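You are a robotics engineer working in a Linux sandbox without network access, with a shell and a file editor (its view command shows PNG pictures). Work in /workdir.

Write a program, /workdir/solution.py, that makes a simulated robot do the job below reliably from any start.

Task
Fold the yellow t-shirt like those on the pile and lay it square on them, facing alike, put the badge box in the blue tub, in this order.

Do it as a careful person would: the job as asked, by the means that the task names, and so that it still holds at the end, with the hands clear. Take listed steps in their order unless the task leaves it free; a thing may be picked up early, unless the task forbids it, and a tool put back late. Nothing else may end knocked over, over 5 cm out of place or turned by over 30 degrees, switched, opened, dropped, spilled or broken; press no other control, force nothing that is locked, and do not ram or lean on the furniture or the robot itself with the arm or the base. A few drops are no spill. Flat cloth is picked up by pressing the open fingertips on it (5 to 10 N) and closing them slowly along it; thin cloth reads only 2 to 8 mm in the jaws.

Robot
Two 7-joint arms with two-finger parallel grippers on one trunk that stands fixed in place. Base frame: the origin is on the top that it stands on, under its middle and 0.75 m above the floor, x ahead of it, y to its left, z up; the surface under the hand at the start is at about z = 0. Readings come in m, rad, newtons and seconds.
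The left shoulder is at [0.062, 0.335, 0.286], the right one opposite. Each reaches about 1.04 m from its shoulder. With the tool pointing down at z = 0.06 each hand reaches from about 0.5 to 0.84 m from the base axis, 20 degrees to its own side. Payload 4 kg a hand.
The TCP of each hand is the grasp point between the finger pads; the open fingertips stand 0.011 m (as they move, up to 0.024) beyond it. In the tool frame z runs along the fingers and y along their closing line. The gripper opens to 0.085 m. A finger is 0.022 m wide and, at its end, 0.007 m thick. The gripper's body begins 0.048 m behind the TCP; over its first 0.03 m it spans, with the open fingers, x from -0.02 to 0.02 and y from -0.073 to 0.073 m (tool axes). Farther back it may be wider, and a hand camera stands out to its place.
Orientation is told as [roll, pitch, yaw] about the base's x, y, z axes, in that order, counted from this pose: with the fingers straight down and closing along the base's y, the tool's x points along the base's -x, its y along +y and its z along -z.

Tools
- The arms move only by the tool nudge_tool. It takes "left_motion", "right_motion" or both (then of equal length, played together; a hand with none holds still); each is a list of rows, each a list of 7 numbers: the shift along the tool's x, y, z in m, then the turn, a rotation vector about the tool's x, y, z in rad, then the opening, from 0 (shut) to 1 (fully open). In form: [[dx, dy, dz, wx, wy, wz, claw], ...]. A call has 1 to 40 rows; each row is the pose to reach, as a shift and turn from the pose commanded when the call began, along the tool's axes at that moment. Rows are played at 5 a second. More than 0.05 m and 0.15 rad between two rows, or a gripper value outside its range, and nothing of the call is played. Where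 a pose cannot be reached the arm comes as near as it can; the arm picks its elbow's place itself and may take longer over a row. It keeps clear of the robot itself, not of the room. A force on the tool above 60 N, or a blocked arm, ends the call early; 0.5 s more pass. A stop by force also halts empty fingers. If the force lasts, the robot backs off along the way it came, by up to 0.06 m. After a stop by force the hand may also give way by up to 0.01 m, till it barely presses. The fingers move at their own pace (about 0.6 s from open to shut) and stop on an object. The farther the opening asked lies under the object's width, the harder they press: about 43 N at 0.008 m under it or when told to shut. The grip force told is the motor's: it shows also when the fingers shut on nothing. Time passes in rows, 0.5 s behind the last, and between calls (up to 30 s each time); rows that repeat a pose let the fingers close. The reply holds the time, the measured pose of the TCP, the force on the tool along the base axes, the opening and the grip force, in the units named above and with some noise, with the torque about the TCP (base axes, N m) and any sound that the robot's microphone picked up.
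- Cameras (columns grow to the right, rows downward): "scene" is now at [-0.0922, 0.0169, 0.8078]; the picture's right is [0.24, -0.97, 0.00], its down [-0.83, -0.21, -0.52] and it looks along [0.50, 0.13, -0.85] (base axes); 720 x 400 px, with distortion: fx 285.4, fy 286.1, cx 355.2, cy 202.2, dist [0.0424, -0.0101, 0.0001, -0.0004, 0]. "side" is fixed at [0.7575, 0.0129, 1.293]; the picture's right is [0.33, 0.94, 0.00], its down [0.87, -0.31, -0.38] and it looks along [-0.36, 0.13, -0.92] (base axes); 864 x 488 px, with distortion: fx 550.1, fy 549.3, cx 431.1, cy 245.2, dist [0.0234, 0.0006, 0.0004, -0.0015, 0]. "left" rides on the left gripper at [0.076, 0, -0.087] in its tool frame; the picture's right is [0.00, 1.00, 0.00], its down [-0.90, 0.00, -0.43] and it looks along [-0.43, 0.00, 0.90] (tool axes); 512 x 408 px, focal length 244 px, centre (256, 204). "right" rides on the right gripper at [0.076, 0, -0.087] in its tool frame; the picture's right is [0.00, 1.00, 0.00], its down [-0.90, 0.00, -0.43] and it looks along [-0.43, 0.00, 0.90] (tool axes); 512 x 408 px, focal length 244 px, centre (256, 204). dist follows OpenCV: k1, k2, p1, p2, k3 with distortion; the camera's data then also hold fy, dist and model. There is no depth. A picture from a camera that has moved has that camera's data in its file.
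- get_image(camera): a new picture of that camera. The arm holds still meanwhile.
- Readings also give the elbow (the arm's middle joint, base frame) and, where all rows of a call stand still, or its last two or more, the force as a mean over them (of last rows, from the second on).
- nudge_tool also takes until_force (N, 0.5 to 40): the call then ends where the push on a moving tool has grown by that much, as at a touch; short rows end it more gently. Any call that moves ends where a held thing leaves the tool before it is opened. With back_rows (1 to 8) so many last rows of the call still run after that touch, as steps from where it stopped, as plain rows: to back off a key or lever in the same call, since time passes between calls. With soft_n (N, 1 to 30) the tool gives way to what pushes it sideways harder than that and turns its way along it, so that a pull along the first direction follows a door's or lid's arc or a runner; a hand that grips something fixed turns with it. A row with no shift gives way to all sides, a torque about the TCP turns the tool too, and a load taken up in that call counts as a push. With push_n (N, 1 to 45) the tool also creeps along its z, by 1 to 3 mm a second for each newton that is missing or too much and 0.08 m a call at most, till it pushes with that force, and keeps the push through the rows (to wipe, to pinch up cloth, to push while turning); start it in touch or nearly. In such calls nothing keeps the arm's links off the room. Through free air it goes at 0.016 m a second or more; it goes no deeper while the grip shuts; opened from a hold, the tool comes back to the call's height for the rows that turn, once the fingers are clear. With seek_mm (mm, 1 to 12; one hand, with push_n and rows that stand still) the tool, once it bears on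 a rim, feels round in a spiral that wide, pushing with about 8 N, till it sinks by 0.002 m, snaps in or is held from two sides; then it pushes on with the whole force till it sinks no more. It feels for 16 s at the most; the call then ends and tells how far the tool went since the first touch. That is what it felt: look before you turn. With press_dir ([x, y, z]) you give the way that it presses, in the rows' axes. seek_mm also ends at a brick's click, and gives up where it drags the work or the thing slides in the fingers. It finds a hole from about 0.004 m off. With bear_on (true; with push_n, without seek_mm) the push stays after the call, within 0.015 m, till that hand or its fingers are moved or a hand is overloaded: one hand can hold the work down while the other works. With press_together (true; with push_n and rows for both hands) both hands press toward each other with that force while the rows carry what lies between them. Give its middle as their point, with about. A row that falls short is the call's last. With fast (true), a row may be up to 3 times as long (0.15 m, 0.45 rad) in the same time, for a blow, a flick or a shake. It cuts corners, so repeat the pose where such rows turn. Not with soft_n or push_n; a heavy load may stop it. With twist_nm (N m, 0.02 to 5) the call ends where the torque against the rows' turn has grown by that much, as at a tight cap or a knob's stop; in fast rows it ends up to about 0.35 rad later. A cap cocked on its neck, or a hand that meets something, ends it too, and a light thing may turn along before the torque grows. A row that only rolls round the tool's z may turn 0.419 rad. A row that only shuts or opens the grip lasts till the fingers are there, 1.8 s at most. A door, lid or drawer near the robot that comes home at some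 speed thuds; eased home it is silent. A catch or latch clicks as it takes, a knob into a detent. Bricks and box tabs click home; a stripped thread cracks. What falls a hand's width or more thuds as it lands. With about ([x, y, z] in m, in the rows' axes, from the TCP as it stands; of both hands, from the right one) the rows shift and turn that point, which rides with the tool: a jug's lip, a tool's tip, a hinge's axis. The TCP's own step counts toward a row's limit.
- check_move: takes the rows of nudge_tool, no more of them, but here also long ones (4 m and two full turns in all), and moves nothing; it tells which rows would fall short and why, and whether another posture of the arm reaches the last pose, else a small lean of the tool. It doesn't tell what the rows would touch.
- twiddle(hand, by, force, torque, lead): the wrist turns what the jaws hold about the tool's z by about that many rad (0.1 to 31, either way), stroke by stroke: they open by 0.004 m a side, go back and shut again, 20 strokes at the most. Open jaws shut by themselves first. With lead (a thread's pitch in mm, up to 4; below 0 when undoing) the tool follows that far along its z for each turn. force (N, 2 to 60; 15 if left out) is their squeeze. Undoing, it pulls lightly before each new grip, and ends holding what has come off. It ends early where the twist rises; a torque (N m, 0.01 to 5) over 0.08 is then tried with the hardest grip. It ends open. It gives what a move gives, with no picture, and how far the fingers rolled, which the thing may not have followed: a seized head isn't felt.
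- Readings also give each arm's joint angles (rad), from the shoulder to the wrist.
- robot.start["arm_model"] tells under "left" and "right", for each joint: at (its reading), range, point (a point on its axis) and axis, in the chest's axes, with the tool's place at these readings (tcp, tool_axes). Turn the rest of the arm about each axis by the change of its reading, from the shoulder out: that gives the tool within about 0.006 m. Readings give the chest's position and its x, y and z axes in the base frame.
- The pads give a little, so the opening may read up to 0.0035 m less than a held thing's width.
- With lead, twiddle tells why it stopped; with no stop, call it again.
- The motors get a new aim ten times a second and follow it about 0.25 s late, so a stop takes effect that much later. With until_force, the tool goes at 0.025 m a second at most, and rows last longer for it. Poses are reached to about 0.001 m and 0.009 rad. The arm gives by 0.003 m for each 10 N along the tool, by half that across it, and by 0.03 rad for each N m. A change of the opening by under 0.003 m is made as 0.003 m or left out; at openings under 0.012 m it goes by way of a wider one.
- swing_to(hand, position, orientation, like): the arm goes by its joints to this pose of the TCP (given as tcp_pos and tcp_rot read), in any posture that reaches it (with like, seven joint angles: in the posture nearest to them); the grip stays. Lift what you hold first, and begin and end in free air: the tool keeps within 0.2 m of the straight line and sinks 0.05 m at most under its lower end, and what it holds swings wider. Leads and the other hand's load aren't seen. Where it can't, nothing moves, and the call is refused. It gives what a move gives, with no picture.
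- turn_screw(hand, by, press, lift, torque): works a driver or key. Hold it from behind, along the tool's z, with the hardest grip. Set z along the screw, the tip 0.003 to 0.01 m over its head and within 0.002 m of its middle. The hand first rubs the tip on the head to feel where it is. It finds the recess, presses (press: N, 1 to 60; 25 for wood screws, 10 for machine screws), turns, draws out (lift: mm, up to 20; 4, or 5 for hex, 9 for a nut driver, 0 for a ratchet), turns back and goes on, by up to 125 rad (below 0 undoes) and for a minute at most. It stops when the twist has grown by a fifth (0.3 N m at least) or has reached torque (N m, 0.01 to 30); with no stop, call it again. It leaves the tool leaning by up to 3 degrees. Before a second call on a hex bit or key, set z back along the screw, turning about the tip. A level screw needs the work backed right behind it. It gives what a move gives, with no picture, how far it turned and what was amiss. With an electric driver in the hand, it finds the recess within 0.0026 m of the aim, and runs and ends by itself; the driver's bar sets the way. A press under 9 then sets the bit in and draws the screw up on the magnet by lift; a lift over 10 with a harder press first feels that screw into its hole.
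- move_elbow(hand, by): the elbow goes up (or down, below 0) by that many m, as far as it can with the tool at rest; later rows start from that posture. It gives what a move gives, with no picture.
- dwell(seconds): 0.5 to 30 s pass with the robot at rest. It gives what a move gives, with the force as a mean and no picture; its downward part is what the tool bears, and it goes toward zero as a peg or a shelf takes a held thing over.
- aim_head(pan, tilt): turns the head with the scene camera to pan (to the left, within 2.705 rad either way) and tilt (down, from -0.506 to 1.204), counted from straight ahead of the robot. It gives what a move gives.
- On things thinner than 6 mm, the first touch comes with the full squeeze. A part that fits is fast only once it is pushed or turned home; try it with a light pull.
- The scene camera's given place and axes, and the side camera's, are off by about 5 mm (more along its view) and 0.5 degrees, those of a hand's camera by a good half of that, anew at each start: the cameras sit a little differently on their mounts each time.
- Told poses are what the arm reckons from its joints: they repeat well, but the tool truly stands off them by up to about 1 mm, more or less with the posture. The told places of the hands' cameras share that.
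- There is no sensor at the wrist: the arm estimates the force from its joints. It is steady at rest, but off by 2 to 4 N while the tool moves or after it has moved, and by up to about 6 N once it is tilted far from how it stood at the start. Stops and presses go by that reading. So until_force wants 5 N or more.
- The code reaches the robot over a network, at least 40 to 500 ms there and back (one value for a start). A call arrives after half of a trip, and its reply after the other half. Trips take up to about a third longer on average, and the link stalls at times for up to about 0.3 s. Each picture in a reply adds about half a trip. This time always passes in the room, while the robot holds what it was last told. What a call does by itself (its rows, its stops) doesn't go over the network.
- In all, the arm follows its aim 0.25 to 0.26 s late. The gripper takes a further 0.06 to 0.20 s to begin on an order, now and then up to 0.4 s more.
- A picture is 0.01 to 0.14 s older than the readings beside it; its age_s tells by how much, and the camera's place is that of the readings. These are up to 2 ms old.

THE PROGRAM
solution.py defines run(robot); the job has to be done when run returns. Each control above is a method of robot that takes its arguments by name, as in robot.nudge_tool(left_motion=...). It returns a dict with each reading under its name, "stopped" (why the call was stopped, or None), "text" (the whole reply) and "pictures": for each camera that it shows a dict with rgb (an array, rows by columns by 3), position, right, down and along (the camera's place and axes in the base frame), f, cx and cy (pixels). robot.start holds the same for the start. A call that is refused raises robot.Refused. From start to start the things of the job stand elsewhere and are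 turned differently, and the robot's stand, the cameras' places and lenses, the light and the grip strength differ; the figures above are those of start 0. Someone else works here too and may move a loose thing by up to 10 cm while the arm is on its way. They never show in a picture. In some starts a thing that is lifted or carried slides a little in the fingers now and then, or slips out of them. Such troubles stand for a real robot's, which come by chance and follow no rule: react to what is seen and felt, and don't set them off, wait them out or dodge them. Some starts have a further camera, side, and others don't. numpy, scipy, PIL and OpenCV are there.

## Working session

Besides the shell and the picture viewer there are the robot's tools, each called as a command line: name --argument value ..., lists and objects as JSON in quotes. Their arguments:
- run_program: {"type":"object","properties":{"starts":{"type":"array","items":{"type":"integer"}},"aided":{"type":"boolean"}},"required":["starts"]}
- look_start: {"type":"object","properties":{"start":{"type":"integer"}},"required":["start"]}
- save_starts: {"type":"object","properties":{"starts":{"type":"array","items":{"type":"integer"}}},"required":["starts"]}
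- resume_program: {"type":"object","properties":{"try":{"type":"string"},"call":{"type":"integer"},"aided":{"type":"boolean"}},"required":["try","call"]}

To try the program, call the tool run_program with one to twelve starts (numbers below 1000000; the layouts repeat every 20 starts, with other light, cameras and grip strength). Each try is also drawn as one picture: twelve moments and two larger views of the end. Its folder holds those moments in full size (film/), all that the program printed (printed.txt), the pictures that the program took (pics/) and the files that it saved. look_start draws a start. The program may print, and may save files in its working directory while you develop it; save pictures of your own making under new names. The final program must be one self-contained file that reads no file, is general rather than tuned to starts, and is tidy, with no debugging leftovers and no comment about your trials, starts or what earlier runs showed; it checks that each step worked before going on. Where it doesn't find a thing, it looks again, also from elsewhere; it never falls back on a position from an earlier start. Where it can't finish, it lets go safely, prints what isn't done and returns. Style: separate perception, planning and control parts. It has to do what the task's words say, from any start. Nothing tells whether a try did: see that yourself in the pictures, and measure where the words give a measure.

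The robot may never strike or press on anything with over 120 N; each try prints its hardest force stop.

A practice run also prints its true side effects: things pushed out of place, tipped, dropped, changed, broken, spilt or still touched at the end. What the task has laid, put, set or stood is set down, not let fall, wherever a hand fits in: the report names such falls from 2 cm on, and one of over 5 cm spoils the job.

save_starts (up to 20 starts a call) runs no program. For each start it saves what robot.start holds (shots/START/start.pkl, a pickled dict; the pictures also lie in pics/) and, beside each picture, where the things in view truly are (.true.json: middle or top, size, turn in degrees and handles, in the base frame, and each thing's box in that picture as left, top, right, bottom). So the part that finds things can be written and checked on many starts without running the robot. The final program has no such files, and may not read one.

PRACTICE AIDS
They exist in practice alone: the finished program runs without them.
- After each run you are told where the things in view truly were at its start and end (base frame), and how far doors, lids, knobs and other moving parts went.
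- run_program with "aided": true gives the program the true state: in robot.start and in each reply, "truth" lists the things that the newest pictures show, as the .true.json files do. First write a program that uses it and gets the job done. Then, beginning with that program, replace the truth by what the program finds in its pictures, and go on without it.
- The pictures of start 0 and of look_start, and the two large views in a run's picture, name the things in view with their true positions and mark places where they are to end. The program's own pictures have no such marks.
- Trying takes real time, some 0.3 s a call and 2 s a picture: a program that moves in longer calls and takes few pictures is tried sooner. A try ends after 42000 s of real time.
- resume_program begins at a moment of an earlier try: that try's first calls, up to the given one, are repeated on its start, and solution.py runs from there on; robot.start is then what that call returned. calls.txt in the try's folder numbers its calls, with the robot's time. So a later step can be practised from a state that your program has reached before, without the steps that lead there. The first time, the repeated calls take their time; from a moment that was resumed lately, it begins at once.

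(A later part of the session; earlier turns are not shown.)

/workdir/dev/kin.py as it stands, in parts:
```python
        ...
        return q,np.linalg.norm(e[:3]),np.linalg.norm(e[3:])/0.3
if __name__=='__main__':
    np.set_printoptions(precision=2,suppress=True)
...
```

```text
[35] nudge_tool  t=82.8 dt=3.1 real=245 clock=19:18:31 stop=None
     rows 4 fast False
     left [0.4939, 0.0076, 0.0281] err [-0.002 -0.004  0.006] F [2.3, 0.5, 6.2] w 0.0069 q [ 0.4   0.9  -0.4   1.5   0.43  0.82 -1.32]
[36] nudge_tool  t=87.3 dt=4.5 real=341 clock=19:24:13 stop=None
     rows 14 fast True
     left [0.5518, 0.5314, 0.8489] err [ 0.002  0.001 -0.001] F [0.1, 2.0, -5.2] w 0.0032 q [-0.48  0.06 -0.1   0.67  0.01  1.14  0.  ]
     right [0.5481, -0.1297, 0.8501] err [-0.002  0.     0.   ] F [0.2, 0.0, -2.0] w 0.0071 q [ 0.33  0.05 -0.06  0.68  0.    1.13  0.  ]
[37] aim_head  t=88.9 dt=1.6 real=92 clock=19:25:45 stop=None
out of time

start 3: the program ran to its end; ended at 91 s after 37 calls; force stops 0; side effects: shirt basket was pushed out of place; fair tee is still touched; picture: runs/004_start3/film.png
truly, at the start (base frame, m): yellow t-shirt middle [0.399, -0.1, 0.05], its own corners (two of the hem, then the upper outer ends) [[0.365, -0.2, 0.006], [0.38, -0.168, 0.006], [0.446, -0.194, 0.035], [0.432, -0.193, 0.008]], the middle of its top edge [0.416, -0.04, 0.083], 12% lying open; badge box middle [0.626, 0.463, 0.019], turned 165.0 degrees; fair tub top [0.667, 0.68, 0.004], turned 92.0 degrees; shirt basket middle [0.404, -0.096, 0.03], turned 94.0 degrees; helper tray middle [0.626, 0.463, 0.005], turned 161.0 degrees; folded yellow t-shirt middle [0.376, 0.732, 0.035], turned 91.0 degrees; folded yellow t-shirt middle [0.37, 0.728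, 0.015], turned 89.0 degrees
truly, at the end (base frame, m): yellow t-shirt middle [0.396, 0.414, 0.127], its own corners (two of the hem, then the upper outer ends) [[0.418, 0.59, 0.319], [0.423, 0.556, 0.204], [0.512, 0.274, 0.002], [0.511, 0.363, 0.121]], the middle of its top edge [0.296, 0.173, 0.002], 22% lying open; badge box middle [0.626, 0.463, 0.019], turned 165.0 degrees; fair tub top [0.667, 0.68, 0.004], turned 92.0 degrees; helper tray middle [0.626, 0.463, 0.005], turned 161.0 degrees; shirt basket middle [0.437, 0.066, 0.033], turned 147.0 degrees; blue tub middle [0.667, 0.68, 0.018], turned 92.0 degrees; yellow plug middle [0.147, 0.425, 0.012], turned -91.0 degrees; folded yellow t-shirt middle [0.37, 0.728, 0.015], turned 89.0 degrees; folded yellow t-shirt middle [0.376, 0.732, 0.035], turned 91.0 degrees; shirt board middle [0.377, 0.73, 0.003], turned 90.0 degrees; blue plug middle [0.113, 0.455, 0.011], turned -178.0 degrees
op=None
     rows 12 fast True
     left [0.3313, 0.6875, 0.1682] err [ 0.001  0.    -0.002] F [1.8, -1.4, -0.2] w 0.004 q [-0.55  0.5   0.55  1.74 -0.31  0.98  0.29]
     right [0.3306, 0.0836, 0.1683] err [ 0.001 -0.001 -0.002] F [-0.2, -0.6, -0.2] w 0.0052 q [ 0.88  0.57 -0.16  1.56  0.09  1.02 -0.07]
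[28] get_image side t=None dt=0.0 real=25 clock=19:02:43 stop=None
     truth [[0.328, 0.716, 0.047], [0.5, 0.659, 0.056], [0.519, 0.127, 0.003], [0.531, 0.247, 0.001]] neck [0.308, 0.052, 0.139] open 0.37
[29] aim_head  t=71.2 dt=2.1 real=114 clock=19:04:37 stop=None
[30] get_image scene t=None dt=0.0 real=27 clock=19:05:04 stop=None
     truth [[0.328, 0.716, 0.047], [0.5, 0.658, 0.056], [0.519, 0.127, 0.003], [0.531, 0.247, 0.001]] neck [0.308, 0.052, 0.14] open 0.37
free right D [0.531 0.247 0.001]
[31] nudge_tool  t=75.7 dt=4.5 real=225 clock=19:08:49 stop=None
     rows 8 fast True
     left [0.3598, 0.551, 0.4493] err [-0.     0.001 -0.001] F [0.8, 0.5, -3.1] w 0.004 q [-0.26  0.15  0.48  1.25 -0.07  1.75  0.08]
     right [0.5013, 0.2171, 0.3192] err [ 0.     0.    -0.001] F [-2.2, 0.6, 1.8] w 0.06 q [ 0.86  0.8  -0.12  0.66  0.1   1.38 -0.04]
[32] get_image right t=None dt=0.0 real=21 clock=19:09:09 stop=None
     truth [[0.419, 0.586, 0.319], [0.415, 0.555, 0.203], [0.505, 0.242, 0.002], [0.521, 0.356, 0.001]] neck [0.281, 0.149, 0.002] open 0.24
  tip [0.529 0.379] [0.999 0.053]
[33] get_image side t=None dt=0.0 real=28 clock=19:09:38 stop=None
     truth [[0.419, 0.586, 0.319], [0.418, 0.558, 0.203], [0.505, 0.242, 0.002], [0.521, 0.356, 0.001]] neck [0.281, 0.149, 0.002] open 0.24
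[34] nudge_tool  t=79.2 dt=3.5 real=124 clock=19:11:41 stop=None
     rows 6 fast True
     right [0.5132, 0.3785, 0.0241] err [0.002 0.    0.   ] F [-1.3, -1.3, 2.2] w 0.0604 q [ 0.99  1.4  -0.1   0.32  0.11  1.04 -0.02]
[35] nudge_tool  t=85.7 dt=6.5 real=462 clock=19:19:23 stop=None
     rows 4 fast False
     right [0.5117, 0.3809, 0.0286] err [0.001 0.002 0.007] F [-1.9, -0.5, 9.7] w 0.0048 q [ 0.99  1.38 -0.1   0.35  0.11  1.01 -0.02]
[36] nudge_tool  t=89.6 dt=3.9 real=242 clock=19:23:25 stop=None
     rows 14 fast True
     left [0.3598, 0.551, 0.4494] err [-0.19   0.021 -0.401] F [1.5, 0.9, -1.9] w 0.004 q [-0.26  0.15  0.48  1.25 -0.07  1.75  0.08]
     right [0.5107, 0.3759, 0.1487] err [-0.039  0.506 -0.701] F [1.0, -1.3, -0.1] w 0.0048 q [ 1.    1.35  0.04  0.04 -0.04  1.37  0.  ]
[37] aim_head  t=91.2 dt=1.6 real=87 clock=19:24:52 stop=None
out of time

start 4: the program crashed; ended at 41 s after 19 calls; force stops 0; side effects: fair tee is still touched; picture: runs/004_start4/film.png
truly, at the start (base frame, m): yellow t-shirt middle [0.409, -0.108, 0.05], its own corners (two of the hem, then the upper outer ends) [[0.365, -0.204, 0.006], [0.383, -0.174, 0.006], [0.446, -0.206, 0.035], [0.432, -0.205, 0.008]], the middle of its top edge [0.433, -0.05, 0.083], 13% lying open; badge box middle [0.661, 0.517, 0.019], turned 67.0 degrees; fair tub top [0.647, 0.7, 0.004], turned 90.0 degrees; shirt basket middle [0.415, -0.105, 0.03], turned 88.0 degrees; helper tray middle [0.661, 0.517, 0.005], turned 63.0 degrees; folded yellow t-shirt middle [0.377, 0.726, 0.035], turned 92.0 degrees; folded yellow t-shirt middle [0.371, 0.721, 0.015], turned 89.0 degrees; shirt board middle [0.378, 0.724, 0.003], turned 91.0 degrees; blue tub middle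 [0.647, 0.7, 0.018], turned 90.0 degrees; yellow plug middle [0.147, 0.425, 0.012], turned -91.0 degrees
truly, at the end (base frame, m): yellow t-shirt middle [0.477, 0.489, 0.197], its own corners (two of the hem, then the upper outer ends) [[0.415, 0.457, 0.326], [0.432, 0.479, 0.34], [0.387, 0.473, 0.278], [0.479, 0.495, 0.001]], the middle of its top edge [0.467, 0.541, 0.223], 8% lying open; shirt basket middle [0.415, -0.105, 0.03], turned 88.0 degrees
  -0.001  0.003] F [-2.2, -0.5, 8.3] w 0.0079 q [-0.04  0.62 -0.15  2.16  0.22  0.37  1.02]
     TEXT ["left joints allow a turn about the tool's z of: [2.967, -5.585]"]
[15] nudge_tool  t=37.2 dt=3.9 real=270 clock=18:36:16 stop=None
     rows 16 fast True
     left [0.4705, 0.2001, 1.0175] err [ 0.001  0.    -0.002] F [0.5, 2.4, -0.3] w 0.0072 q [-0.33 -0.1  -0.4   0.65 -0.3   0.87  0.12]
     right [0.3803, -0.3, 0.3602] err [0. 0. 0.] F [0.2, -1.4, -2.4] w 0.0847 q [ 0.21  0.02  0.13  1.67 -0.    1.45  0.01]
[16] get_image scene t=None dt=0.0 real=8 clock=18:36:25 stop=None
     truth [[0.481, 0.194, 0.977], [0.509, 0.205, 0.99], [0.491, 0.242, 0.923], [0.591, 0.179, 0.558]] neck [0.554, 0.186, 0.914] open 0.07
  hang length 0.72
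[17] get_image side t=None dt=0.0 real=12 clock=18:36:36 stop=None
     truth [[0.482, 0.194, 0.977], [0.51, 0.205, 0.989], [0.492, 0.24, 0.922], [0.582, 0.194, 0.556]] neck [0.553, 0.188, 0.913] open 0.07
   left dist to corners [0.045 0.051 0.108 0.477]
[18] nudge_tool  t=41.3 dt=4.1 real=231 clock=18:40:27 stop=None
     rows 12 fast True
     left [0.4503, 0.4801, 0.417] err [ 0.     0.    -0.003] F [-0.6, 0.5, -0.9] w 0.0072 q [-0.52  0.26 -0.22  1.2   0.06  1.68 -0.05]
     right [0.4001, 0.0799, 0.2808] err [ 0.    -0.     0.001] F [-1.4, -1.7, -2.2] w 0.06 q [ 0.77  0.57 -0.2   1.18  0.11  1.41 -0.08]
[19] get_image right t=None dt=0.0 real=6 clock=18:40:33 stop=None
     truth [[0.414, 0.456, 0.326], [0.431, 0.478, 0.341], [0.385, 0.473, 0.279], [0.479, 0.495, 0.001]] neck [0.465, 0.54, 0.223] open 0.08
Traceback (most recent call last):
  File "solution.py", line 140, in run
    try: job(B)
         ~~~^^^
  File "solution.py", line 163, in job
    tip,v=find_tip(B,'right',np.array([0,-1.])); B.pic('side')
          ~~~~~~~~^^^^^^^^^^^^^^^^^^^^^^^^^^^^^
  File "solution.py", line 113, in find_tip
    d=Q@u; tip=Q[d>d.max()-.004].mean(0); near=Q[np.linalg.norm(Q-tip,axis=1)<.06].mean(0)
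                   ~~~~~^^
ValueError: zero-size array to reduction operation maximum which has no identity

start 5: the program ran to its end; ended at 82 s after 42 calls; force stops 0; side effects: fair tee is still touched; picture: runs/004_start5/film.png
truly, at the start (base frame, m): yellow t-shirt middle [0.386, -0.144, 0.05], its own corners (two of the hem, then the upper outer ends) [[0.344, -0.241, 0.006], [0.362, -0.21, 0.006], [0.426, -0.241, 0.035], [0.412, -0.239, 0.008]], the middle of its top edge [0.408, -0.085, 0.083], 13% lying open; badge box middle [0.651, 0.481, 0.019], turned -113.0 degrees; fair tub top [0.659, 0.703, 0.004], turned 97.0 degrees; shirt basket middle [0.392, -0.14, 0.03], turned 90.0 degrees; helper tray middle [0.651, 0.481, 0.005], turned -117.0 degrees; yellow plug middle [0.147, 0.425, 0.012], turned -91.0 degrees; folded yellow t-shirt middle [0.376, 0.732, 0.035], turned 91.0 degrees; folded yellow t-shirt middle [0.37, 0.728, 0.015], turned 89.0 degrees; blue plug middle [0.113, 0.455, 0.011], turned -178.0 degrees; shirt board middle [0.377, 0.73, 0.003], turned 90.0 degrees
truly, at the end (base frame, m): yellow t-shirt middle [0.556, 0.255, 0.673], its own corners (two of the hem, then the upper outer ends) [[0.598, -0.019, 0.625], [0.571, 0.01, 0.74], [0.594, 0.576, 0.859], [0.512, 0.223, 0.358]], the middle of its top edge [0.514, 0.501, 0.585], 20% lying open; badge box middle [0.653, 0.48, 0.019], turned -113.0 degrees; fair tub top [0.659, 0.703, 0.004], turned 97.0 degrees
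7, 0.111] open 0.34
  tip [0.591 0.507] [0.991 0.137]
[33] get_image side t=None dt=0.0 real=11 clock=18:58:11 stop=None
     truth [[0.584, 0.254, 0.005], [0.56, 0.683, 0.049], [0.38, 0.56, 0.412], [0.38, 0.156, 0.014]] neck [0.388, 0.487, 0.111] open 0.34
[34] nudge_tool  t=66.6 dt=2.6 real=122 clock=19:00:13 stop=None
     rows 7 fast True
     right [0.5733, 0.5044, 0.0224] err [ 0.    -0.    -0.002] F [-4.3, -3.4, 6.1] w 0.0605 q [ 1.    1.57 -0.15  0.31  0.25  0.27 -0.12]
[35] nudge_tool  t=74.6 dt=8.0 real=465 clock=19:07:58 stop=None
     rows 7 fast False
     right [0.5753, 0.5067, 0.0244] err [0.002 0.002 0.   ] F [-4.0, -2.1, 7.6] w 0.0049 q [ 1.    1.59 -0.17  0.28  0.25  0.28 -0.09]
     TEXT ["right joints allow a turn about the tool's z of: [3.316, -3.316]"]
[36] nudge_tool  t=78.8 dt=4.2 real=228 clock=19:11:46 stop=None
     rows 15 fast True
     left [0.5533, 0.5213, 0.8493] err [ 0.003 -0.009 -0.001] F [-1.3, -8.0, -3.2] w 0.0049 q [-0.32  0.05  0.06  0.69 -0.01  1.13  0.  ]
     right [0.5527, -0.1152, 0.8509] err [0.003 0.015 0.001] F [-2.4, 7.4, 0.9] w 0.0032 q [ 0.64  0.09  0.3   0.61 -0.06  1.18  0.02]
[37] aim_head  t=80.2 dt=1.4 real=76 clock=19:13:01 stop=None
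[38] get_image scene t=None dt=0.0 real=11 clock=19:13:12 stop=None
     truth [[0.607, 0.007, 0.605], [0.585, 0.012, 0.707], [0.594, 0.534, 0.857], [0.533, 0.235, 0.314]] neck [0.512, 0.486, 0.572] open 0.17
[39] get_image side t=None dt=0.0 real=12 clock=19:13:24 stop=None
     truth [[0.61, 0.003, 0.606], [0.588, 0.012, 0.707], [0.594, 0.534, 0.857], [0.526, 0.236, 0.313]] neck [0.515, 0.491, 0.572] open 0.17
   left dist to corners [0.584 0.539 0.045 0.613]
   right dist to corners [0.278 0.195 0.651 0.643]
[40] nudge_tool  t=82.0 dt=1.8 real=104 clock=19:15:08 stop=None
     rows 4 fast False
     left [0.5553, 0.558, 0.8516] err [ 0.005 -0.022  0.002] F [-3.3, -23.5, -1.7] w 0.0053 q [-0.37  0.08  0.09  0.67 -0.04  1.1   0.01]
     right [0.5479, -0.1663, 0.8488] err [-0.002  0.014 -0.001] F [-0.7, 21.5, -0.4] w 0.0066 q [ 0.61  0.03  0.32  0.69 -0.05  1.17  0.02]
[41] get_image scene t=None dt=0.0 real=11 clock=19:15:19 stop=None
     truth [[0.596, -0.02, 0.624], [0.575, 0.01, 0.74], [0.594, 0.576, 0.859], [0.516, 0.222, 0.359]] neck [0.514, 0.501, 0.586] open 0.2
[42] get_image side t=None dt=0.0 real=15 clock=19:15:34 stop=None
     truth [[0.597, -0.02, 0.627], [0.573, 0.01, 0.74], [0.594, 0.576, 0.859], [0.514, 0.221, 0.359]] neck [0.515, 0.5, 0.585] open 0.2

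start 6: the program ran to its end; ended at 84 s after 36 calls; force stops 0; side effects: fair tee is still touched; picture: runs/004_start6/film.png
truly, at the start (base frame, m): yellow t-shirt middle [0.4, -0.109, 0.05], its own corners (two of the hem, then the upper outer ends) [[0.364, -0.209, 0.006], [0.38, -0.177, 0.006], [0.445, -0.204, 0.035], [0.432, -0.203, 0.008]], the middle of its top edge [0.418, -0.049, 0.083], 12% lying open; badge box middle [0.592, 0.452, 0.019], turned -47.0 degrees; fair tub top [0.647, 0.7, 0.004], turned 90.0 degrees; shirt basket middle [0.405, -0.105, 0.03], turned 94.0 degrees; helper tray middle [0.592, 0.452, 0.005], turned -51.0 degrees; folded yellow t-shirt middle [0.376, 0.732, 0.035], turned 91.0 degrees; folded yellow t-shirt middle [0.37, 0.728, 0.015], turned 89.0 degrees; yellow plug middle [0.147, 0.425, 0.012], turned -91.0 degrees; shirt board middle [0.377, 0.73, 0.003], turned 90.0 degrees; blue plug middle [0.113, 0.455, 0.011], turned -178.0 degrees; blue tub middle [0.647, 0.7, 0.018], turned 90.0 degrees; yellow lead middle [0.147, 0.635, 0.007]; grey plug middle [0.079, 0.435, 0.011], turned -178.0 degrees
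truly, at the end (base frame, m): yellow t-shirt middle [0.557, 0.22, 0.709], its own corners (two of the hem, then the upper outer ends) [[0.597, 0.452, 0.764], [0.612, 0.373, 0.794], [0.504, 0.308, 0.421], [0.56, -0.127, 0.835]], the middle of its top edge [0.554, 0.027, 0.503], 14% lying open; badge box middle [0.59, 0.464, 0.019], turned -52.0 degrees; fair tub top [0.647, 0.7, 0.004], turned 90.0 degrees
 0.358] 0.362
[27] nudge_tool  t=65.3 dt=3.8 real=226 clock=19:06:42 stop=None
     rows 13 fast True
     left [0.3295, 0.6821, 0.1395] err [-0.001 -0.001 -0.002] F [-0.1, -0.7, -0.1] w 0.0059 q [-0.95  0.51 -0.04  1.77  0.02  0.87 -0.01]
     right [0.33, 0.1414, 0.1419] err [ 0.  0. -0.] F [-2.1, 1.2, 0.2] w 0.0053 q [ 0.82  0.74 -0.42  1.38  0.32  1.08 -0.24]
[28] get_image side t=None dt=0.0 real=7 clock=19:06:48 stop=None
     truth [[0.358, 0.7, 0.05], [0.458, 0.695, 0.061], [0.465, 0.159, 0.022], [0.563, 0.276, 0.001]] neck [0.339, 0.166, 0.081] open 0.32
[29] aim_head  t=66.7 dt=1.4 real=87 clock=19:08:15 stop=None
[30] get_image scene t=None dt=0.0 real=7 clock=19:08:22 stop=None
     truth [[0.358, 0.7, 0.05], [0.459, 0.695, 0.061], [0.465, 0.159, 0.022], [0.563, 0.276, 0.001]] neck [0.339, 0.166, 0.081] open 0.32
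free right D [0.563 0.276 0.001]
[31] nudge_tool  t=70.0 dt=3.3 real=152 clock=19:10:55 stop=None
     rows 10 fast True
     left [0.3587, 0.5506, 0.4484] err [-0.001  0.001 -0.002] F [0.5, -1.8, -1.6] w 0.0056 q [-0.77  0.16 -0.16  1.24  0.02  1.75 -0.02]
     right [0.5341, 0.2464, 0.3194] err [ 0.001  0.    -0.001] F [-2.6, 1.1, -0.5] w 0.0596 q [ 0.78  0.85 -0.36  0.64  0.32  1.27 -0.11]
[32] get_image right t=None dt=0.0 real=4 clock=19:10:59 stop=None
     truth [[0.333, 0.515, 0.321], [0.311, 0.597, 0.289], [0.448, 0.309, 0.019], [0.547, 0.432, 0.013]] neck [0.333, 0.232, 0.012] open 0.21
  tip [0.551 0.447] [ 1.   -0.03]
[33] get_image side t=None dt=0.0 real=9 clock=19:11:08 stop=None
     truth [[0.333, 0.515, 0.321], [0.311, 0.597, 0.289], [0.448, 0.309, 0.019], [0.547, 0.432, 0.013]] neck [0.333, 0.232, 0.012] open 0.21
[34] nudge_tool  t=72.2 dt=2.2 real=76 clock=19:12:24 stop=None
     rows 6 fast True
     right [0.5278, 0.4486, 0.0298] err [0.002 0.001 0.006] F [-4.0, 0.3, 5.6] w 0.0599 q [ 0.99  1.45 -0.3   0.33  0.37  0.74 -0.09]
[35] nudge_tool  t=78.4 dt=6.2 real=445 clock=19:19:49 stop=None
     rows 4 fast False
     right [0.5271, 0.4503, 0.0309] err [0.001 0.003 0.009] F [-3.9, -1.1, 9.1] w 0.0056 q [ 0.99  1.44 -0.3   0.35  0.37  0.72 -0.09]
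[36] nudge_tool  t=83.9 dt=5.5 real=310 clock=19:24:59 stop=None
     rows 15 fast True
     left [0.5491, 0.5207, 0.853] err [-0.001 -0.009  0.003] F [0.8, -12.7, -2.8] w 0.0073 q [-0.58  0.05 -0.23  0.68  0.01  1.13  0.  ]
     right [0.5473, -0.122, 0.8506] err [-0.003  0.008  0.001] F [-5.5, 17.9, 3.2] w 0.0039 q [ 0.42  0.06  0.03  0.67 -0.03  1.14  0.01]
out of time

start 7: the program ran to its end; ended at 82 s after 40 calls; force stops 0; side effects: fair tee is still touched; picture: runs/004_start7/film.png
truly, at the start (base frame, m): yellow t-shirt middle [0.404, -0.125, 0.05], its own corners (two of the hem, then the upper outer ends) [[0.358, -0.22, 0.006], [0.377, -0.19, 0.006], [0.439, -0.223, 0.035], [0.426, -0.221, 0.008]], the middle of its top edge [0.429, -0.067, 0.083], 12% lying open; badge box middle [0.653, 0.451, 0.019], turned 50.0 degrees; fair tub top [0.66, 0.702, 0.004], turned 94.0 degrees; shirt basket middle [0.41, -0.121, 0.03], turned 87.0 degrees; helper tray middle [0.653, 0.451, 0.005], turned 46.0 degrees; yellow plug middle [0.147, 0.425, 0.012], turned -91.0 degrees
truly, at the end (base frame, m): yellow t-shirt middle [0.555, 0.242, 0.687], its own corners (two of the hem, then the upper outer ends) [[0.563, -0.033, 0.676], [0.571, 0.013, 0.709], [0.589, 0.583, 0.813], [0.515, 0.185, 0.391]], the middle of its top edge [0.495, 0.486, 0.6], 21% lying open; badge box middle [0.626, 0.43, 0.019], turned 72.0 degrees; fair tub top [0.66, 0.702, 0.004], turned 94.0 degrees
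True
     left [0.3587, 0.5496, 0.4498] err [-0.001 -0.    -0.   ] F [-0.1, -0.4, -3.2] w 0.0082 q [-0.51  0.14  0.16  1.25 -0.02  1.75  0.03]
     right [0.5566, 0.2059, 0.3208] err [ 0.002 -0.001  0.001] F [-0.1, 0.4, 1.1] w 0.0598 q [ 0.78  0.82 -0.12  0.63  0.1   1.32 -0.03]
[32] get_image right t=None dt=0.0 real=18 clock=19:09:43 stop=None
     truth [[0.526, 0.252, 0.002], [0.562, 0.682, 0.036], [0.347, 0.545, 0.419], [0.393, 0.212, 0.007]] neck [0.402, 0.526, 0.139] open 0.32
  tip [0.591 0.453] [ 1.    -0.003]
[33] get_image side t=None dt=0.0 real=24 clock=19:10:07 stop=None
     truth [[0.526, 0.252, 0.002], [0.562, 0.682, 0.036], [0.347, 0.545, 0.419], [0.393, 0.212, 0.007]] neck [0.402, 0.526, 0.139] open 0.32
[34] nudge_tool  t=70.8 dt=3.3 real=125 clock=19:12:12 stop=None
     rows 7 fast True
     right [0.5754, 0.4534, 0.0267] err [0.003 0.    0.003] F [0.4, 0.1, -1.7] w 0.0598 q [ 0.97  1.46 -0.1   0.38  0.14  0.53 -0.04]
[35] nudge_tool  t=73.0 dt=2.2 real=159 clock=19:14:51 stop=None
     rows 4 fast False
     right [0.5765, 0.4543, 0.0287] err [0.004 0.001 0.007] F [-0.3, -1.5, 1.9] w 0.0065 q [ 0.97  1.46 -0.1   0.37  0.14  0.53 -0.05]
[36] nudge_tool  t=77.4 dt=4.4 real=331 clock=19:20:21 stop=None
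     rows 15 fast True
     left [0.5491, 0.5173, 0.8542] err [-0.001 -0.013  0.004] F [-0.4, -18.4, -2.8] w 0.0088 q [-0.35  0.05  0.05  0.66 -0.05  1.15  0.02]
     right [0.5468, -0.1228, 0.8495] err [-0.003  0.007 -0.   ] F [-1.6, 14.9, -1.6] w 0.0027 q [ 0.59  0.05  0.24  0.69 -0.07  1.13  0.02]
[37] aim_head  t=78.9 dt=1.5 real=111 clock=19:22:12 stop=None
[38] get_image scene t=None dt=0.0 real=24 clock=19:22:36 stop=None
     truth [[0.567, 0.002, 0.665], [0.581, 0.064, 0.712], [0.574, 0.53, 0.833], [0.527, 0.186, 0.366]] neck [0.533, 0.477, 0.593] open 0.18
[39] get_image side t=None dt=0.0 real=28 clock=19:23:05 stop=None
     truth [[0.567, 0.002, 0.665], [0.581, 0.064, 0.712], [0.574, 0.53, 0.833], [0.528, 0.186, 0.366]] neck [0.531, 0.477, 0.593] open 0.19
   left dist to corners [0.549 0.476 0.035 0.59 ]
   right dist to corners [0.228 0.24  0.661 0.578]
[40] nudge_tool  t=81.4 dt=2.5 real=108 clock=19:24:53 stop=None
     rows 4 fast False
     left [0.5478, 0.5797, 0.8512] err [-0.002 -0.     0.001] F [0.6, -19.2, -1.5] w 0.0027 q [-0.39  0.08  0.1   0.68 -0.01  1.09  0.  ]
     right [0.546, -0.1712, 0.8492] err [-0.004  0.009 -0.001] F [-1.2, 15.9, -1.2] w 0.0027 q [ 0.55  0.02  0.27  0.7  -0.06  1.16  0.02]
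out of time

start 8: the program crashed; ended at 45 s after 18 calls; force stops 0; side effects: fair tee is still touched; picture: runs/004_start8/film.png
truly, at the start (base frame, m): yellow t-shirt middle [0.391, -0.126, 0.05], its own corners (two of the hem, then the upper outer ends) [[0.354, -0.225, 0.006], [0.37, -0.194, 0.006], [0.435, -0.221, 0.035], [0.422, -0.221, 0.008]], the middle of its top edge [0.411, -0.066, 0.083], 12% lying open; badge box middle [0.653, 0.507, 0.019], turned -117.0 degrees; fair tub top [0.662, 0.683, 0.004], turned 94.0 degrees; shirt basket middle [0.397, -0.123, 0.03], turned 93.0 degrees; helper tray middle [0.653, 0.507, 0.005], turned -121.0 degrees; folded yellow t-shirt middle [0.376, 0.732, 0.035], turned 91.0 degrees; blue tub middle [0.662, 0.683, 0.018], turned 94.0 degrees; folded yellow t-shirt middle [0.37, 0.728, 0.015], turned 89.0 degrees; shirt board middle [0.377, 0.73, 0.003], turned 90.0 degrees
truly, at the end (base frame, m): yellow t-shirt middle [0.442, 0.068, 0.065], its own corners (two of the hem, then the upper outer ends) [[0.486, 0.097, 0.007], [0.381, 0.213, 0.002], [0.412, 0.191, 0.111], [0.444, 0.023, 0.05]], the middle of its top edge [0.509, 0.064, 0.02], 15% lying open; badge box middle [0.653, 0.507, 0.019], turned -117.0 degrees; fair tub top [0.662, 0.683, 0.004], turned 94.0 degrees; shirt basket middle [0.397, -0.123, 0.03], turned 93.0 degrees; yellow plug middle [0.147, 0.425, 0.012], turned -91.0 degrees; helper tray middle [0.653, 0.507, 0.005], turned -121.0 degrees
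1, 0.177, 0.0242] err [ 0.    -0.001  0.   ] F [0.5, -1.4, 2.1] w 0.0604 q [ 0.23  0.7  -0.21  1.98  0.29  0.49  0.78]
[14] nudge_tool  t=41.7 dt=8.8 real=655 clock=18:38:29 stop=None
     rows 7 fast False
     left [0.4395, 0.1777, 0.0274] err [ 0.001 -0.     0.003] F [2.2, -1.2, 5.8] w 0.0065 q [ 0.23  0.68 -0.21  1.99  0.29  0.48  0.78]
     TEXT ["left joints allow a turn about the tool's z of: [3.142, -5.236]"]
[15] nudge_tool  t=44.0 dt=2.3 real=152 clock=18:41:02 stop=None
     rows 15 fast True
     left [0.4392, 0.1768, 0.2002] err [-0.031 -0.023 -0.82 ] F [0.8, -0.6, -0.5] w 0.0065 q [ 0.12  0.38 -0.35  1.78  0.15  1.02  0.9 ]
     right [0.4485, 0.0803, 0.3979] err [0.069 0.38  0.038] F [-0.2, -0.1, 0.3] w 0.0768 q [ 0.74  0.65 -0.22  0.66  0.14  1.8  -0.06]
[16] get_image scene t=None dt=0.0 real=17 clock=18:41:19 stop=None
     truth [[0.486, 0.097, 0.007], [0.381, 0.213, 0.002], [0.412, 0.191, 0.111], [0.444, 0.023, 0.05]] neck [0.509, 0.064, 0.02] open 0.15
  hang length 0.24800000000000022
[17] get_image side t=None dt=0.0 real=21 clock=18:41:39 stop=None
     truth [[0.486, 0.097, 0.007], [0.381, 0.213, 0.002], [0.412, 0.191, 0.111], [0.444, 0.023, 0.05]] neck [0.509, 0.064, 0.02] open 0.15
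   left dist to corners [0.214 0.21  0.094 0.215]
Traceback (most recent call last):
  File "solution.py", line 140, in run
    try: job(B)
         ~~~^^^
  File "solution.py", line 162, in job
    B.play({'left':pose('left',(*T,L+.02))},{'left':pose('left',(T[0],T[1]+.35,L-.3)),'right':pose('right',(T[0]-.05,T[1]-.05,.28),0,90,g=.7),'step':.06})
    ~~~~~~^^^^^^^^^^^^^^^^^^^^^^^^^^^^^^^^^^^^^^^^^^^^^^^^^^^^^^^^^^^^^^^^^^^^^^^^^^^^^^^^^^^^^^^^^^^^^^^^^^^^^^^^^^^^^^^^^^^^^^^^^^^^^^^^^^^^^^^^^^^^^^^^
  File "solution.py", line 85, in play
    r=s.call('nudge_tool',**a,**kw); print('     rows',len(rows),'fast',fast)
  File "solution.py", line 51, in call
    t=time.time(); t0=s.last.get('t',0); r=getattr(s.r,name)(**kw); s.n+=1
                                           ~~~~~~~~~~~~~~~~~^^^^^^
Refused: row 1 steps farther than a row can; nothing moved

start 9: the program ran to its end; ended at 88 s after 39 calls; force stops 0; side effects: shirt basket was pushed out of place; fair tee is still touched; picture: runs/004_start9/film.png
truly, at the start (base frame, m): yellow t-shirt middle [0.404, -0.114, 0.05], its own corners (two of the hem, then the upper outer ends) [[0.368, -0.214, 0.006], [0.384, -0.182, 0.006], [0.449, -0.209, 0.035], [0.436, -0.208, 0.008]], the middle of its top edge [0.423, -0.054, 0.083], 12% lying open; badge box middle [0.657, 0.537, 0.019], turned -82.0 degrees; fair tub top [0.649, 0.695, 0.004], turned 94.0 degrees; shirt basket middle [0.41, -0.111, 0.03], turned 93.0 degrees; folded yellow t-shirt middle [0.376, 0.732, 0.035], turned 91.0 degrees; folded yellow t-shirt middle [0.37, 0.728, 0.015], turned 89.0 degrees; helper tray middle [0.657, 0.537, 0.005], turned -86.0 degrees; yellow plug middle [0.147, 0.425, 0.012], turned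 -91.0 degrees; shirt board middle [0.377, 0.73, 0.003], turned 90.0 degrees
truly, at the end (base frame, m): yellow t-shirt middle [0.39, 0.382, 0.117], its own corners (two of the hem, then the upper outer ends) [[0.27, 0.609, 0.29], [0.318, 0.604, 0.205], [0.503, 0.201, 0.007], [0.539, 0.307, 0.099]], the middle of its top edge [0.344, 0.186, 0.026], 24% lying open; badge box middle [0.657, 0.537, 0.019], turned -82.0 degrees; fair tub top [0.649, 0.695, 0.004], turned 94.0 degrees; helper tray middle [0.657, 0.537, 0.005], turned -86.0 degrees; shirt basket middle [0.42, 0.065, 0.036], turned 146.0 degrees; blue tub middle [0.649, 0.695, 0.018], turned 94.0 degrees; yellow plug middle [0.147, 0.425, 0.012], turned -91.0 degrees
dt=0.0 real=10 clock=19:05:53 stop=None
     truth [[0.386, 0.754, 0.062], [0.436, 0.678, 0.047], [0.479, 0.169, 0.007], [0.551, 0.263, 0.001]] neck [0.336, 0.13, 0.137] open 0.31
free right D [0.551 0.263 0.001]
[31] nudge_tool  t=72.0 dt=4.0 real=199 clock=19:09:12 stop=None
     rows 9 fast True
     left [0.3595, 0.5506, 0.447] err [-0.001  0.001 -0.003] F [0.3, -1.7, -1.9] w 0.0031 q [-0.35  0.14  0.35  1.26 -0.04  1.74  0.05]
     right [0.521, 0.234, 0.3157] err [ 0.     0.001 -0.004] F [-0.7, 0.6, 0.8] w 0.0598 q [ 0.86  0.82 -0.1   0.66  0.09  1.31 -0.04]
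[32] get_image right t=None dt=0.0 real=6 clock=19:09:18 stop=None
     truth [[0.274, 0.62, 0.294], [0.321, 0.614, 0.206], [0.479, 0.204, 0.004], [0.554, 0.298, 0.001]] neck [0.322, 0.178, 0.025] open 0.25
  tip [0.565 0.322] [ 0.998 -0.063]
[33] get_image side t=None dt=0.0 real=12 clock=19:09:31 stop=None
     truth [[0.274, 0.619, 0.293], [0.321, 0.611, 0.206], [0.479, 0.204, 0.004], [0.554, 0.298, 0.001]] neck [0.322, 0.178, 0.025] open 0.25
[34] nudge_tool  t=74.5 dt=2.5 real=92 clock=19:11:02 stop=None
     rows 6 fast True
     right [0.5476, 0.3236, 0.0226] err [ 0.001  0.001 -0.001] F [-0.8, 1.9, 5.1] w 0.0605 q [ 0.92  1.4  -0.08  0.31  0.09  1.14 -0.02]
[35] nudge_tool  t=82.7 dt=8.2 real=483 clock=19:19:06 stop=None
     rows 7 fast False
     right [0.5467, 0.3243, 0.0277] err [-0.     0.002  0.004] F [-1.5, 1.8, 6.8] w 0.0044 q [ 0.92  1.37 -0.08  0.35  0.09  1.12 -0.03]
     TEXT ["right joints allow a turn about the tool's z of: [3.142, -3.142]"]
[36] nudge_tool  t=86.5 dt=3.8 real=245 clock=19:23:11 stop=None
     rows 14 fast True
     left [0.3596, 0.5504, 0.4468] err [-0.19   0.02  -0.403] F [0.3, -1.8, -1.7] w 0.0031 q [-0.35  0.14  0.35  1.26 -0.04  1.74  0.05]
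     right [0.5464, 0.3206, 0.1218] err [-0.004  0.451 -0.728] F [-2.3, 0.6, -0.8] w 0.0044 q [ 0.93  1.38 -0.08  0.02  0.08  1.45  0.  ]
[37] aim_head  t=87.9 dt=1.4 real=79 clock=19:24:30 stop=None
[38] get_image scene t=None dt=0.0 real=11 clock=19:24:41 stop=None
     truth [[0.27, 0.608, 0.29], [0.318, 0.604, 0.205], [0.503, 0.201, 0.007], [0.539, 0.307, 0.099]] neck [0.344, 0.186, 0.026] open 0.24
[39] get_image side t=None dt=0.0 real=14 clock=19:24:55 stop=None
     truth [[0.27, 0.609, 0.29], [0.318, 0.604, 0.205], [0.503, 0.201, 0.007], [0.539, 0.307, 0.099]] neck [0.344, 0.186, 0.026] open 0.24
   left dist to corners [0.19  0.251 0.58  0.461]
   right dist to corners [0.433 0.373 0.171 0.028]
out of time

start 10: the program ran to its end; ended at 81 s after 35 calls; force stops 0; side effects: fair tee is still touched; picture: runs/004_start10/film.png
truly, at the start (base frame, m): yellow t-shirt middle [0.395, -0.095, 0.05], its own corners (two of the hem, then the upper outer ends) [[0.361, -0.195, 0.006], [0.376, -0.163, 0.006], [0.442, -0.189, 0.035], [0.428, -0.188, 0.008]], the middle of its top edge [0.413, -0.034, 0.083], 12% lying open; badge box middle [0.631, 0.458, 0.019], turned 125.0 degrees; fair tub top [0.665, 0.683, 0.004], turned 90.0 degrees; helper tray middle [0.631, 0.458, 0.005], turned 121.0 degrees; shirt basket middle [0.401, -0.091, 0.03], turned 94.0 degrees; yellow plug middle [0.147, 0.425, 0.012], turned -91.0 degrees; blue plug middle [0.113, 0.455, 0.011], turned -178.0 degrees; folded yellow t-shirt middle [0.376, 0.732, 0.035], turned 91.0 degrees; folded yellow t-shirt middle [0.37, 0.728, 0.015], turned 89.0 degrees; shirt board middle [0.377, 0.73, 0.003], turned 90.0 degrees; grey plug middle [0.079, 0.435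, 0.011], turned -178.0 degrees
truly, at the end (base frame, m): yellow t-shirt middle [0.404, 0.435, 0.11], its own corners (two of the hem, then the upper outer ends) [[0.283, 0.509, 0.307], [0.282, 0.56, 0.18], [0.569, 0.343, 0.001], [0.237, 0.296, 0.01]], the middle of its top edge [0.46, 0.258, 0.002], 30% lying open; badge box middle [0.631, 0.458, 0.019], turned 125.0 degrees; fair tub top [0.665, 0.683, 0.004], turned 90.0 degrees; helper tray middle [0.631, 0.458, 0.005], turned 121.0 degrees; shirt basket middle [0.392, -0.028, 0.03], turned 87.0 degrees; blue tub middle [0.665, 0.683, 0.018], turned 90.0 degrees; yellow plug middle [0.147, 0.425, 0.012], turned -91.0 degrees
27] open 0.15
[26] get_image side t=None dt=0.0 real=42 clock=19:07:31 stop=None
     truth [[0.49, 0.349, 0.552], [0.553, 0.237, 0.47], [0.563, -0.026, 0.573], [0.517, -0.047, 0.674]] neck [0.546, -0.003, 0.727] open 0.15
   left dist to corners [0.169 0.274 0.395 0.385]
   right dist to corners [0.419 0.373 0.16  0.05 ]
lobe [0.553 0.237 0.47 ] 0.25
[27] nudge_tool  t=67.2 dt=4.7 real=258 clock=19:11:49 stop=None
     rows 13 fast True
     left [0.3292, 0.3481, 0.0317] err [-0.001  0.     0.002] F [3.3, -1.0, 3.7] w 0.004 q [-0.23  0.54 -0.2   2.43  0.51  0.2  -0.5 ]
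     right [0.334, -0.0226, 0.0366] err [ 0.004 -0.001  0.007] F [6.4, -2.0, 11.2] w 0.0081 q [ 0.66  0.68 -0.28  1.98  0.39  0.53 -0.37]
[28] get_image side t=None dt=0.0 real=25 clock=19:12:14 stop=None
     truth [[0.397, 0.395, 0.01], [0.531, 0.353, 0.006], [0.666, -0.038, 0.001], [0.337, -0.059, 0.014]] neck [0.573, -0.038, 0.043] open 0.41
[29] aim_head  t=69.3 dt=2.1 real=172 clock=19:15:07 stop=None
[30] get_image scene t=None dt=0.0 real=39 clock=19:15:46 stop=None
     truth [[0.397, 0.395, 0.01], [0.531, 0.353, 0.006], [0.666, -0.038, 0.001], [0.336, -0.058, 0.014]] neck [0.573, -0.037, 0.043] open 0.41
free right D [ 0.666 -0.038  0.001]
[31] nudge_tool  t=75.2 dt=5.9 real=367 clock=19:21:52 stop=None
     rows 12 fast True
     left [0.3599, 0.5512, 0.4502] err [-0.     0.001  0.   ] F [1.3, -0.7, -0.6] w 0.004 q [-0.92  0.18 -0.36  1.22  0.06  1.76 -0.06]
     right [0.6354, -0.0682, 0.3196] err [-0.001 -0.    -0.   ] F [-0.3, -0.6, 0.6] w 0.0592 q [ 0.34  0.79 -0.27  0.66  0.2   1.62 -0.08]
[32] get_image right t=None dt=0.0 real=15 clock=19:22:07 stop=None
     truth [[0.285, 0.507, 0.307], [0.283, 0.555, 0.18], [0.551, 0.345, 0.001], [0.237, 0.296, 0.01]] neck [0.46, 0.263, 0.006] open 0.3
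  tip [0.565 0.319] [0.83  0.558]
[33] get_image side t=None dt=0.0 real=23 clock=19:22:30 stop=None
     truth [[0.283, 0.508, 0.307], [0.282, 0.558, 0.181], [0.551, 0.345, 0.001], [0.237, 0.296, 0.01]] neck [0.46, 0.263, 0.006] open 0.3
[34] nudge_tool  t=79.0 dt=3.8 real=124 clock=19:24:33 stop=None
     rows 8 fast True
     right [0.5457, 0.3048, 0.0245] err [ 0.002 -0.     0.001] F [0.5, -0.3, 3.1] w 0.0592 q [ 0.88  1.4  -0.3   0.31  0.31  1.21 -0.06]
[35] nudge_tool  t=81.1 dt=2.1 real=109 clock=19:26:23 stop=None
     rows 4 fast False
     right [0.5463, 0.3068, 0.0285] err [0.002 0.002 0.007] F [-0.5, 0.7, 8.4] w 0.0072 q [ 0.88  1.39 -0.3   0.32  0.31  1.2  -0.06]
out of time

start 11: the program ran to its end; ended at 74 s after 42 calls; force stops 0; side effects: fair tee is still touched; picture: runs/004_start11/film.png
truly, at the start (base frame, m): yellow t-shirt middle [0.4, -0.131, 0.05], its own corners (two of the hem, then the upper outer ends) [[0.352, -0.224, 0.006], [0.371, -0.195, 0.006], [0.433, -0.23, 0.035], [0.419, -0.228, 0.008]], the middle of its top edge [0.427, -0.073, 0.083], 12% lying open; badge box middle [0.659, 0.511, 0.019], turned -158.0 degrees; fair tub top [0.671, 0.699, 0.004], turned 90.0 degrees; shirt basket middle [0.407, -0.128, 0.03], turned 86.0 degrees
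truly, at the end (base frame, m): yellow t-shirt middle [0.564, 0.259, 0.689], its own corners (two of the hem, then the upper outer ends) [[0.532, 0.017, 0.368], [0.578, 0.443, 0.328], [0.531, 0.565, 0.758], [0.544, -0.099, 0.859]], the middle of its top edge [0.613, 0.289, 0.857], 13% lying open; badge box middle [0.659, 0.511, 0.019], turned -158.0 degrees; fair tub top [0.671, 0.699, 0.004], turned 90.0 degrees
4.2 dt=3.4 real=187 clock=18:56:22 stop=None
     rows 8 fast True
     left [0.5292, 0.117, 0.0244] err [ 0.    -0.001  0.   ] F [1.3, -0.5, 2.3] w 0.0592 q [ 0.27  0.84 -0.24  1.6   0.26  0.73  0.93]
[35] nudge_tool  t=66.6 dt=2.4 real=143 clock=18:58:45 stop=None
     rows 4 fast False
     left [0.5297, 0.1165, 0.0259] err [ 0.001 -0.002  0.004] F [0.8, -1.7, 4.6] w 0.0031 q [ 0.28  0.84 -0.24  1.6   0.27  0.73  0.93]
[36] nudge_tool  t=70.0 dt=3.4 real=190 clock=19:01:55 stop=None
     rows 13 fast True
     left [0.5487, 0.5177, 0.8535] err [-0.001 -0.012  0.004] F [-1.6, -20.6, 0.6] w 0.0041 q [-0.3   0.04  0.11  0.68 -0.07  1.14  0.04]
     right [0.549, -0.116, 0.8508] err [-0.001  0.014  0.001] F [-0.4, 18.5, 1.1] w 0.0037 q [ 0.37  0.07 -0.04  0.66 -0.01  1.13 -0.  ]
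[37] aim_head  t=71.3 dt=1.3 real=76 clock=19:03:11 stop=None
[38] get_image scene t=None dt=0.0 real=7 clock=19:03:18 stop=None
     truth [[0.568, -0.003, 0.357], [0.582, 0.434, 0.326], [0.534, 0.537, 0.752], [0.567, -0.109, 0.856]] neck [0.617, 0.258, 0.837] open 0.12
[39] get_image side t=None dt=0.0 real=11 clock=19:03:28 stop=None
     truth [[0.554, -0.003, 0.357], [0.582, 0.434, 0.326], [0.534, 0.537, 0.752], [0.567, -0.109, 0.856]] neck [0.617, 0.258, 0.837] open 0.12
   left dist to corners [0.719 0.535 0.104 0.627]
   right dist to corners [0.507 0.761 0.661 0.02 ]
[40] nudge_tool  t=73.2 dt=1.9 real=111 clock=19:05:19 stop=stopped in row 4 (right hand): the arm was blocked; the commanded pose is now the measured one
     rows 4 fast False
     left [0.552, 0.55, 0.856] err [ 0.002 -0.03   0.006] F [1.2, -15.2, 0.1] w 0.0041 q [-0.36  0.07  0.13  0.67 -0.11  1.11  0.05]
     right [0.5269, -0.1066, 0.8544] err [-0.023  0.073  0.004] F [0.3, 13.9, 0.6] w 0.0031 q [ 0.31  0.04 -0.02  0.67 -0.22  1.16 -0.  ]
     TEXT ["left joints allow a turn about the tool's z of: [2.967, -2.967]", "right joints allow a turn about the tool's z of: [2.967, -2.967]", 'stops so far: 1', 'stopped in row 4 (right hand): the arm was blocked; the commanded pose is now the measured one']
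[41] get_image scene t=None dt=0.0 real=7 clock=19:05:26 stop=None
     truth [[0.571, 0.031, 0.372], [0.568, 0.435, 0.322], [0.534, 0.572, 0.757], [0.544, -0.099, 0.859]] neck [0.615, 0.289, 0.858] open 0.14
[42] get_image side t=None dt=0.0 real=9 clock=19:05:35 stop=None
     truth [[0.547, 0.01, 0.368], [0.577, 0.437, 0.328], [0.535, 0.571, 0.758], [0.544, -0.099, 0.859]] neck [0.615, 0.288, 0.868] open 0.14
```

```bash
cd /workdir/dev; cat > mont.py <<'E'
import sys,glob,cv2,numpy as np,os
def montage(files,cols,w,out='v.png',labels=None):
    ims=[]
    for i,f in enumerate(files):
        im=cv2.imread(f) if isinstance(f,str) else f
        h=int(w*im.shape[0]/im.shape[1]); im=cv2.resize(im,(w,h),interpolation=cv2.INTER_AREA if w<im.shape[1] else cv2.INTER_CUBIC)
        lab=labels[i] if labels else (f.split('runs/')[-1].replace('/pics/',' ').replace('.png','').replace('start','s') if isinstance(f,str) else str(i))
        cv2.putText(im,lab,(3,14),0,.5,(0,255,0),1); ims.append(im)
    h=max(i.shape[0] for i in ims); ims=[np.vstack([i,np.zeros((h-i.shape[0],w,3),np.uint8)]) for i in ims]
    while len(ims)%cols: ims.append(np.zeros_like(ims[0]))
    cv2.imwrite(out,np.vstack([np.hstack(ims[i:i+cols]) for i in range(0,len(ims),cols)]))
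if __name__=='__main__':
    montage([f for a in sys.argv[3:] for f in sorted(glob.glob(a))],int(sys.argv[1]),int(sys.argv[2]))
E
ls ../runs/004_start11/pics/*.png | xargs -n1 basename | tr '\n' ' '; grep -E '^\[|hang|dist|tip' ../runs/004_start11/printed.txt | sed 's/clock.*stop=None//' | cut -c1-90 | paste -sd'|' ; python3 mont.py 4 480 '../runs/004_start11/pics/0[1-9]*.png'
```

```text
000_left.png 000_right.png 000_scene.png 000_side.png 006_left.png 007_right.png 011_scene.png 012_side.png 014_left.png 015_side.png 021_scene.png 022_side.png 024_right.png 025_side.png 032_scene.png 033_side.png 035_side.png 037_scene.png 039_left.png 040_side.png 047_scene.png 048_side.png 050_scene.png 051_side.png [1] swing_to  t=7.7 dt=7.7 real=26 |[2] swing_to  t=16.2 dt=8.5 real=33 |[3] nudge_tool  t=17.9 dt=1.7 real=7 |[4] get_image left t=None dt=0.0 real=2 |[5] get_image right t=None dt=0.0 real=2 |[6] nudge_tool  t=21.7 dt=3.8 real=297 |[7] nudge_tool  t=24.9 dt=3.2 real=253 |[8] get_image scene t=None dt=0.0 real=7 |  hang length 0.5960000000000005|[9] get_image side t=None dt=0.0 real=12 |[10] nudge_tool  t=27.9 dt=3.0 real=201 |[11] get_image left t=None dt=0.0 real=7 |  tip [0.407 0.295] [0.054 0.999]|[12] get_image side t=None dt=0.0 real=13 |[13] nudge_tool  t=30.0 dt=2.1 real=127 |[14] nudge_tool  t=32.6 dt=2.6 real=192 |[15] nudge_tool  t=37.2 dt=4.6 real=241 |[16] get_image scene t=None dt=0.0 real=7 |  hang length 0.7880000000000007|[17] get_image side t=None dt=0.0 real=8 |   left dist to corners [0.381 0.024 0.533 0.712]|[18] nudge_tool  t=41.1 dt=3.9 real=154 |[19] get_image right t=None dt=0.0 real=5 |  tip [0.429 0.079] [ 0.123 -0.992]|[20] get_image side t=None dt=0.0 real=8 |[21] nudge_tool  t=44.0 dt=2.9 real=105 |[22] nudge_tool  t=47.4 dt=3.4 real=167 |[23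] nudge_tool  t=51.2 dt=3.8 real=192 |[24] aim_head  t=52.6 dt=1.4 real=82 |[25] get_image scene t=None dt=0.0 real=8 |[26] get_image side t=None dt=0.0 real=9 |   left dist to corners [0.41  0.028 0.531 0.713]|   right dist to corners [0.548 0.726 0.676 0.02 ]|[27] nudge_tool  t=55.6 dt=3.0 real=159 |[28] get_image side t=None dt=0.0 real=7 |[29] aim_head  t=57.0 dt=1.4 real=74 |[30] get_image scene t=None dt=0.0 real=7 |[31] nudge_tool  t=60.8 dt=3.8 real=255 |[32] get_image left t=None dt=0.0 real=19 |  tip [0.547 0.118] [ 1.    -0.001]|[33] get_image side t=None dt=0.0 real=15 |[34] nudge_tool  t=64.2 dt=3.4 real=187 |[35] nudge_tool  t=66.6 dt=2.4 real=143 |[36] nudge_tool  t=70.0 dt=3.4 real=190 |[37] aim_head  t=71.3 dt=1.3 real=76 |[38] get_image scene t=None dt=0.0 real=7 |[39] get_image side t=None dt=0.0 real=11 |   left dist to corners [0.719 0.535 0.104 0.627]|   right dist to corners [0.507 0.761 0.661 0.02 ]|[40] nudge_tool  t=73.2 dt=1.9 real=111 clock=19:05:19 stop=stopped in row 4 (right hand):|[41] get_image scene t=None dt=0.0 real=7 |[42] get_image side t=None dt=0.0 real=9 
```

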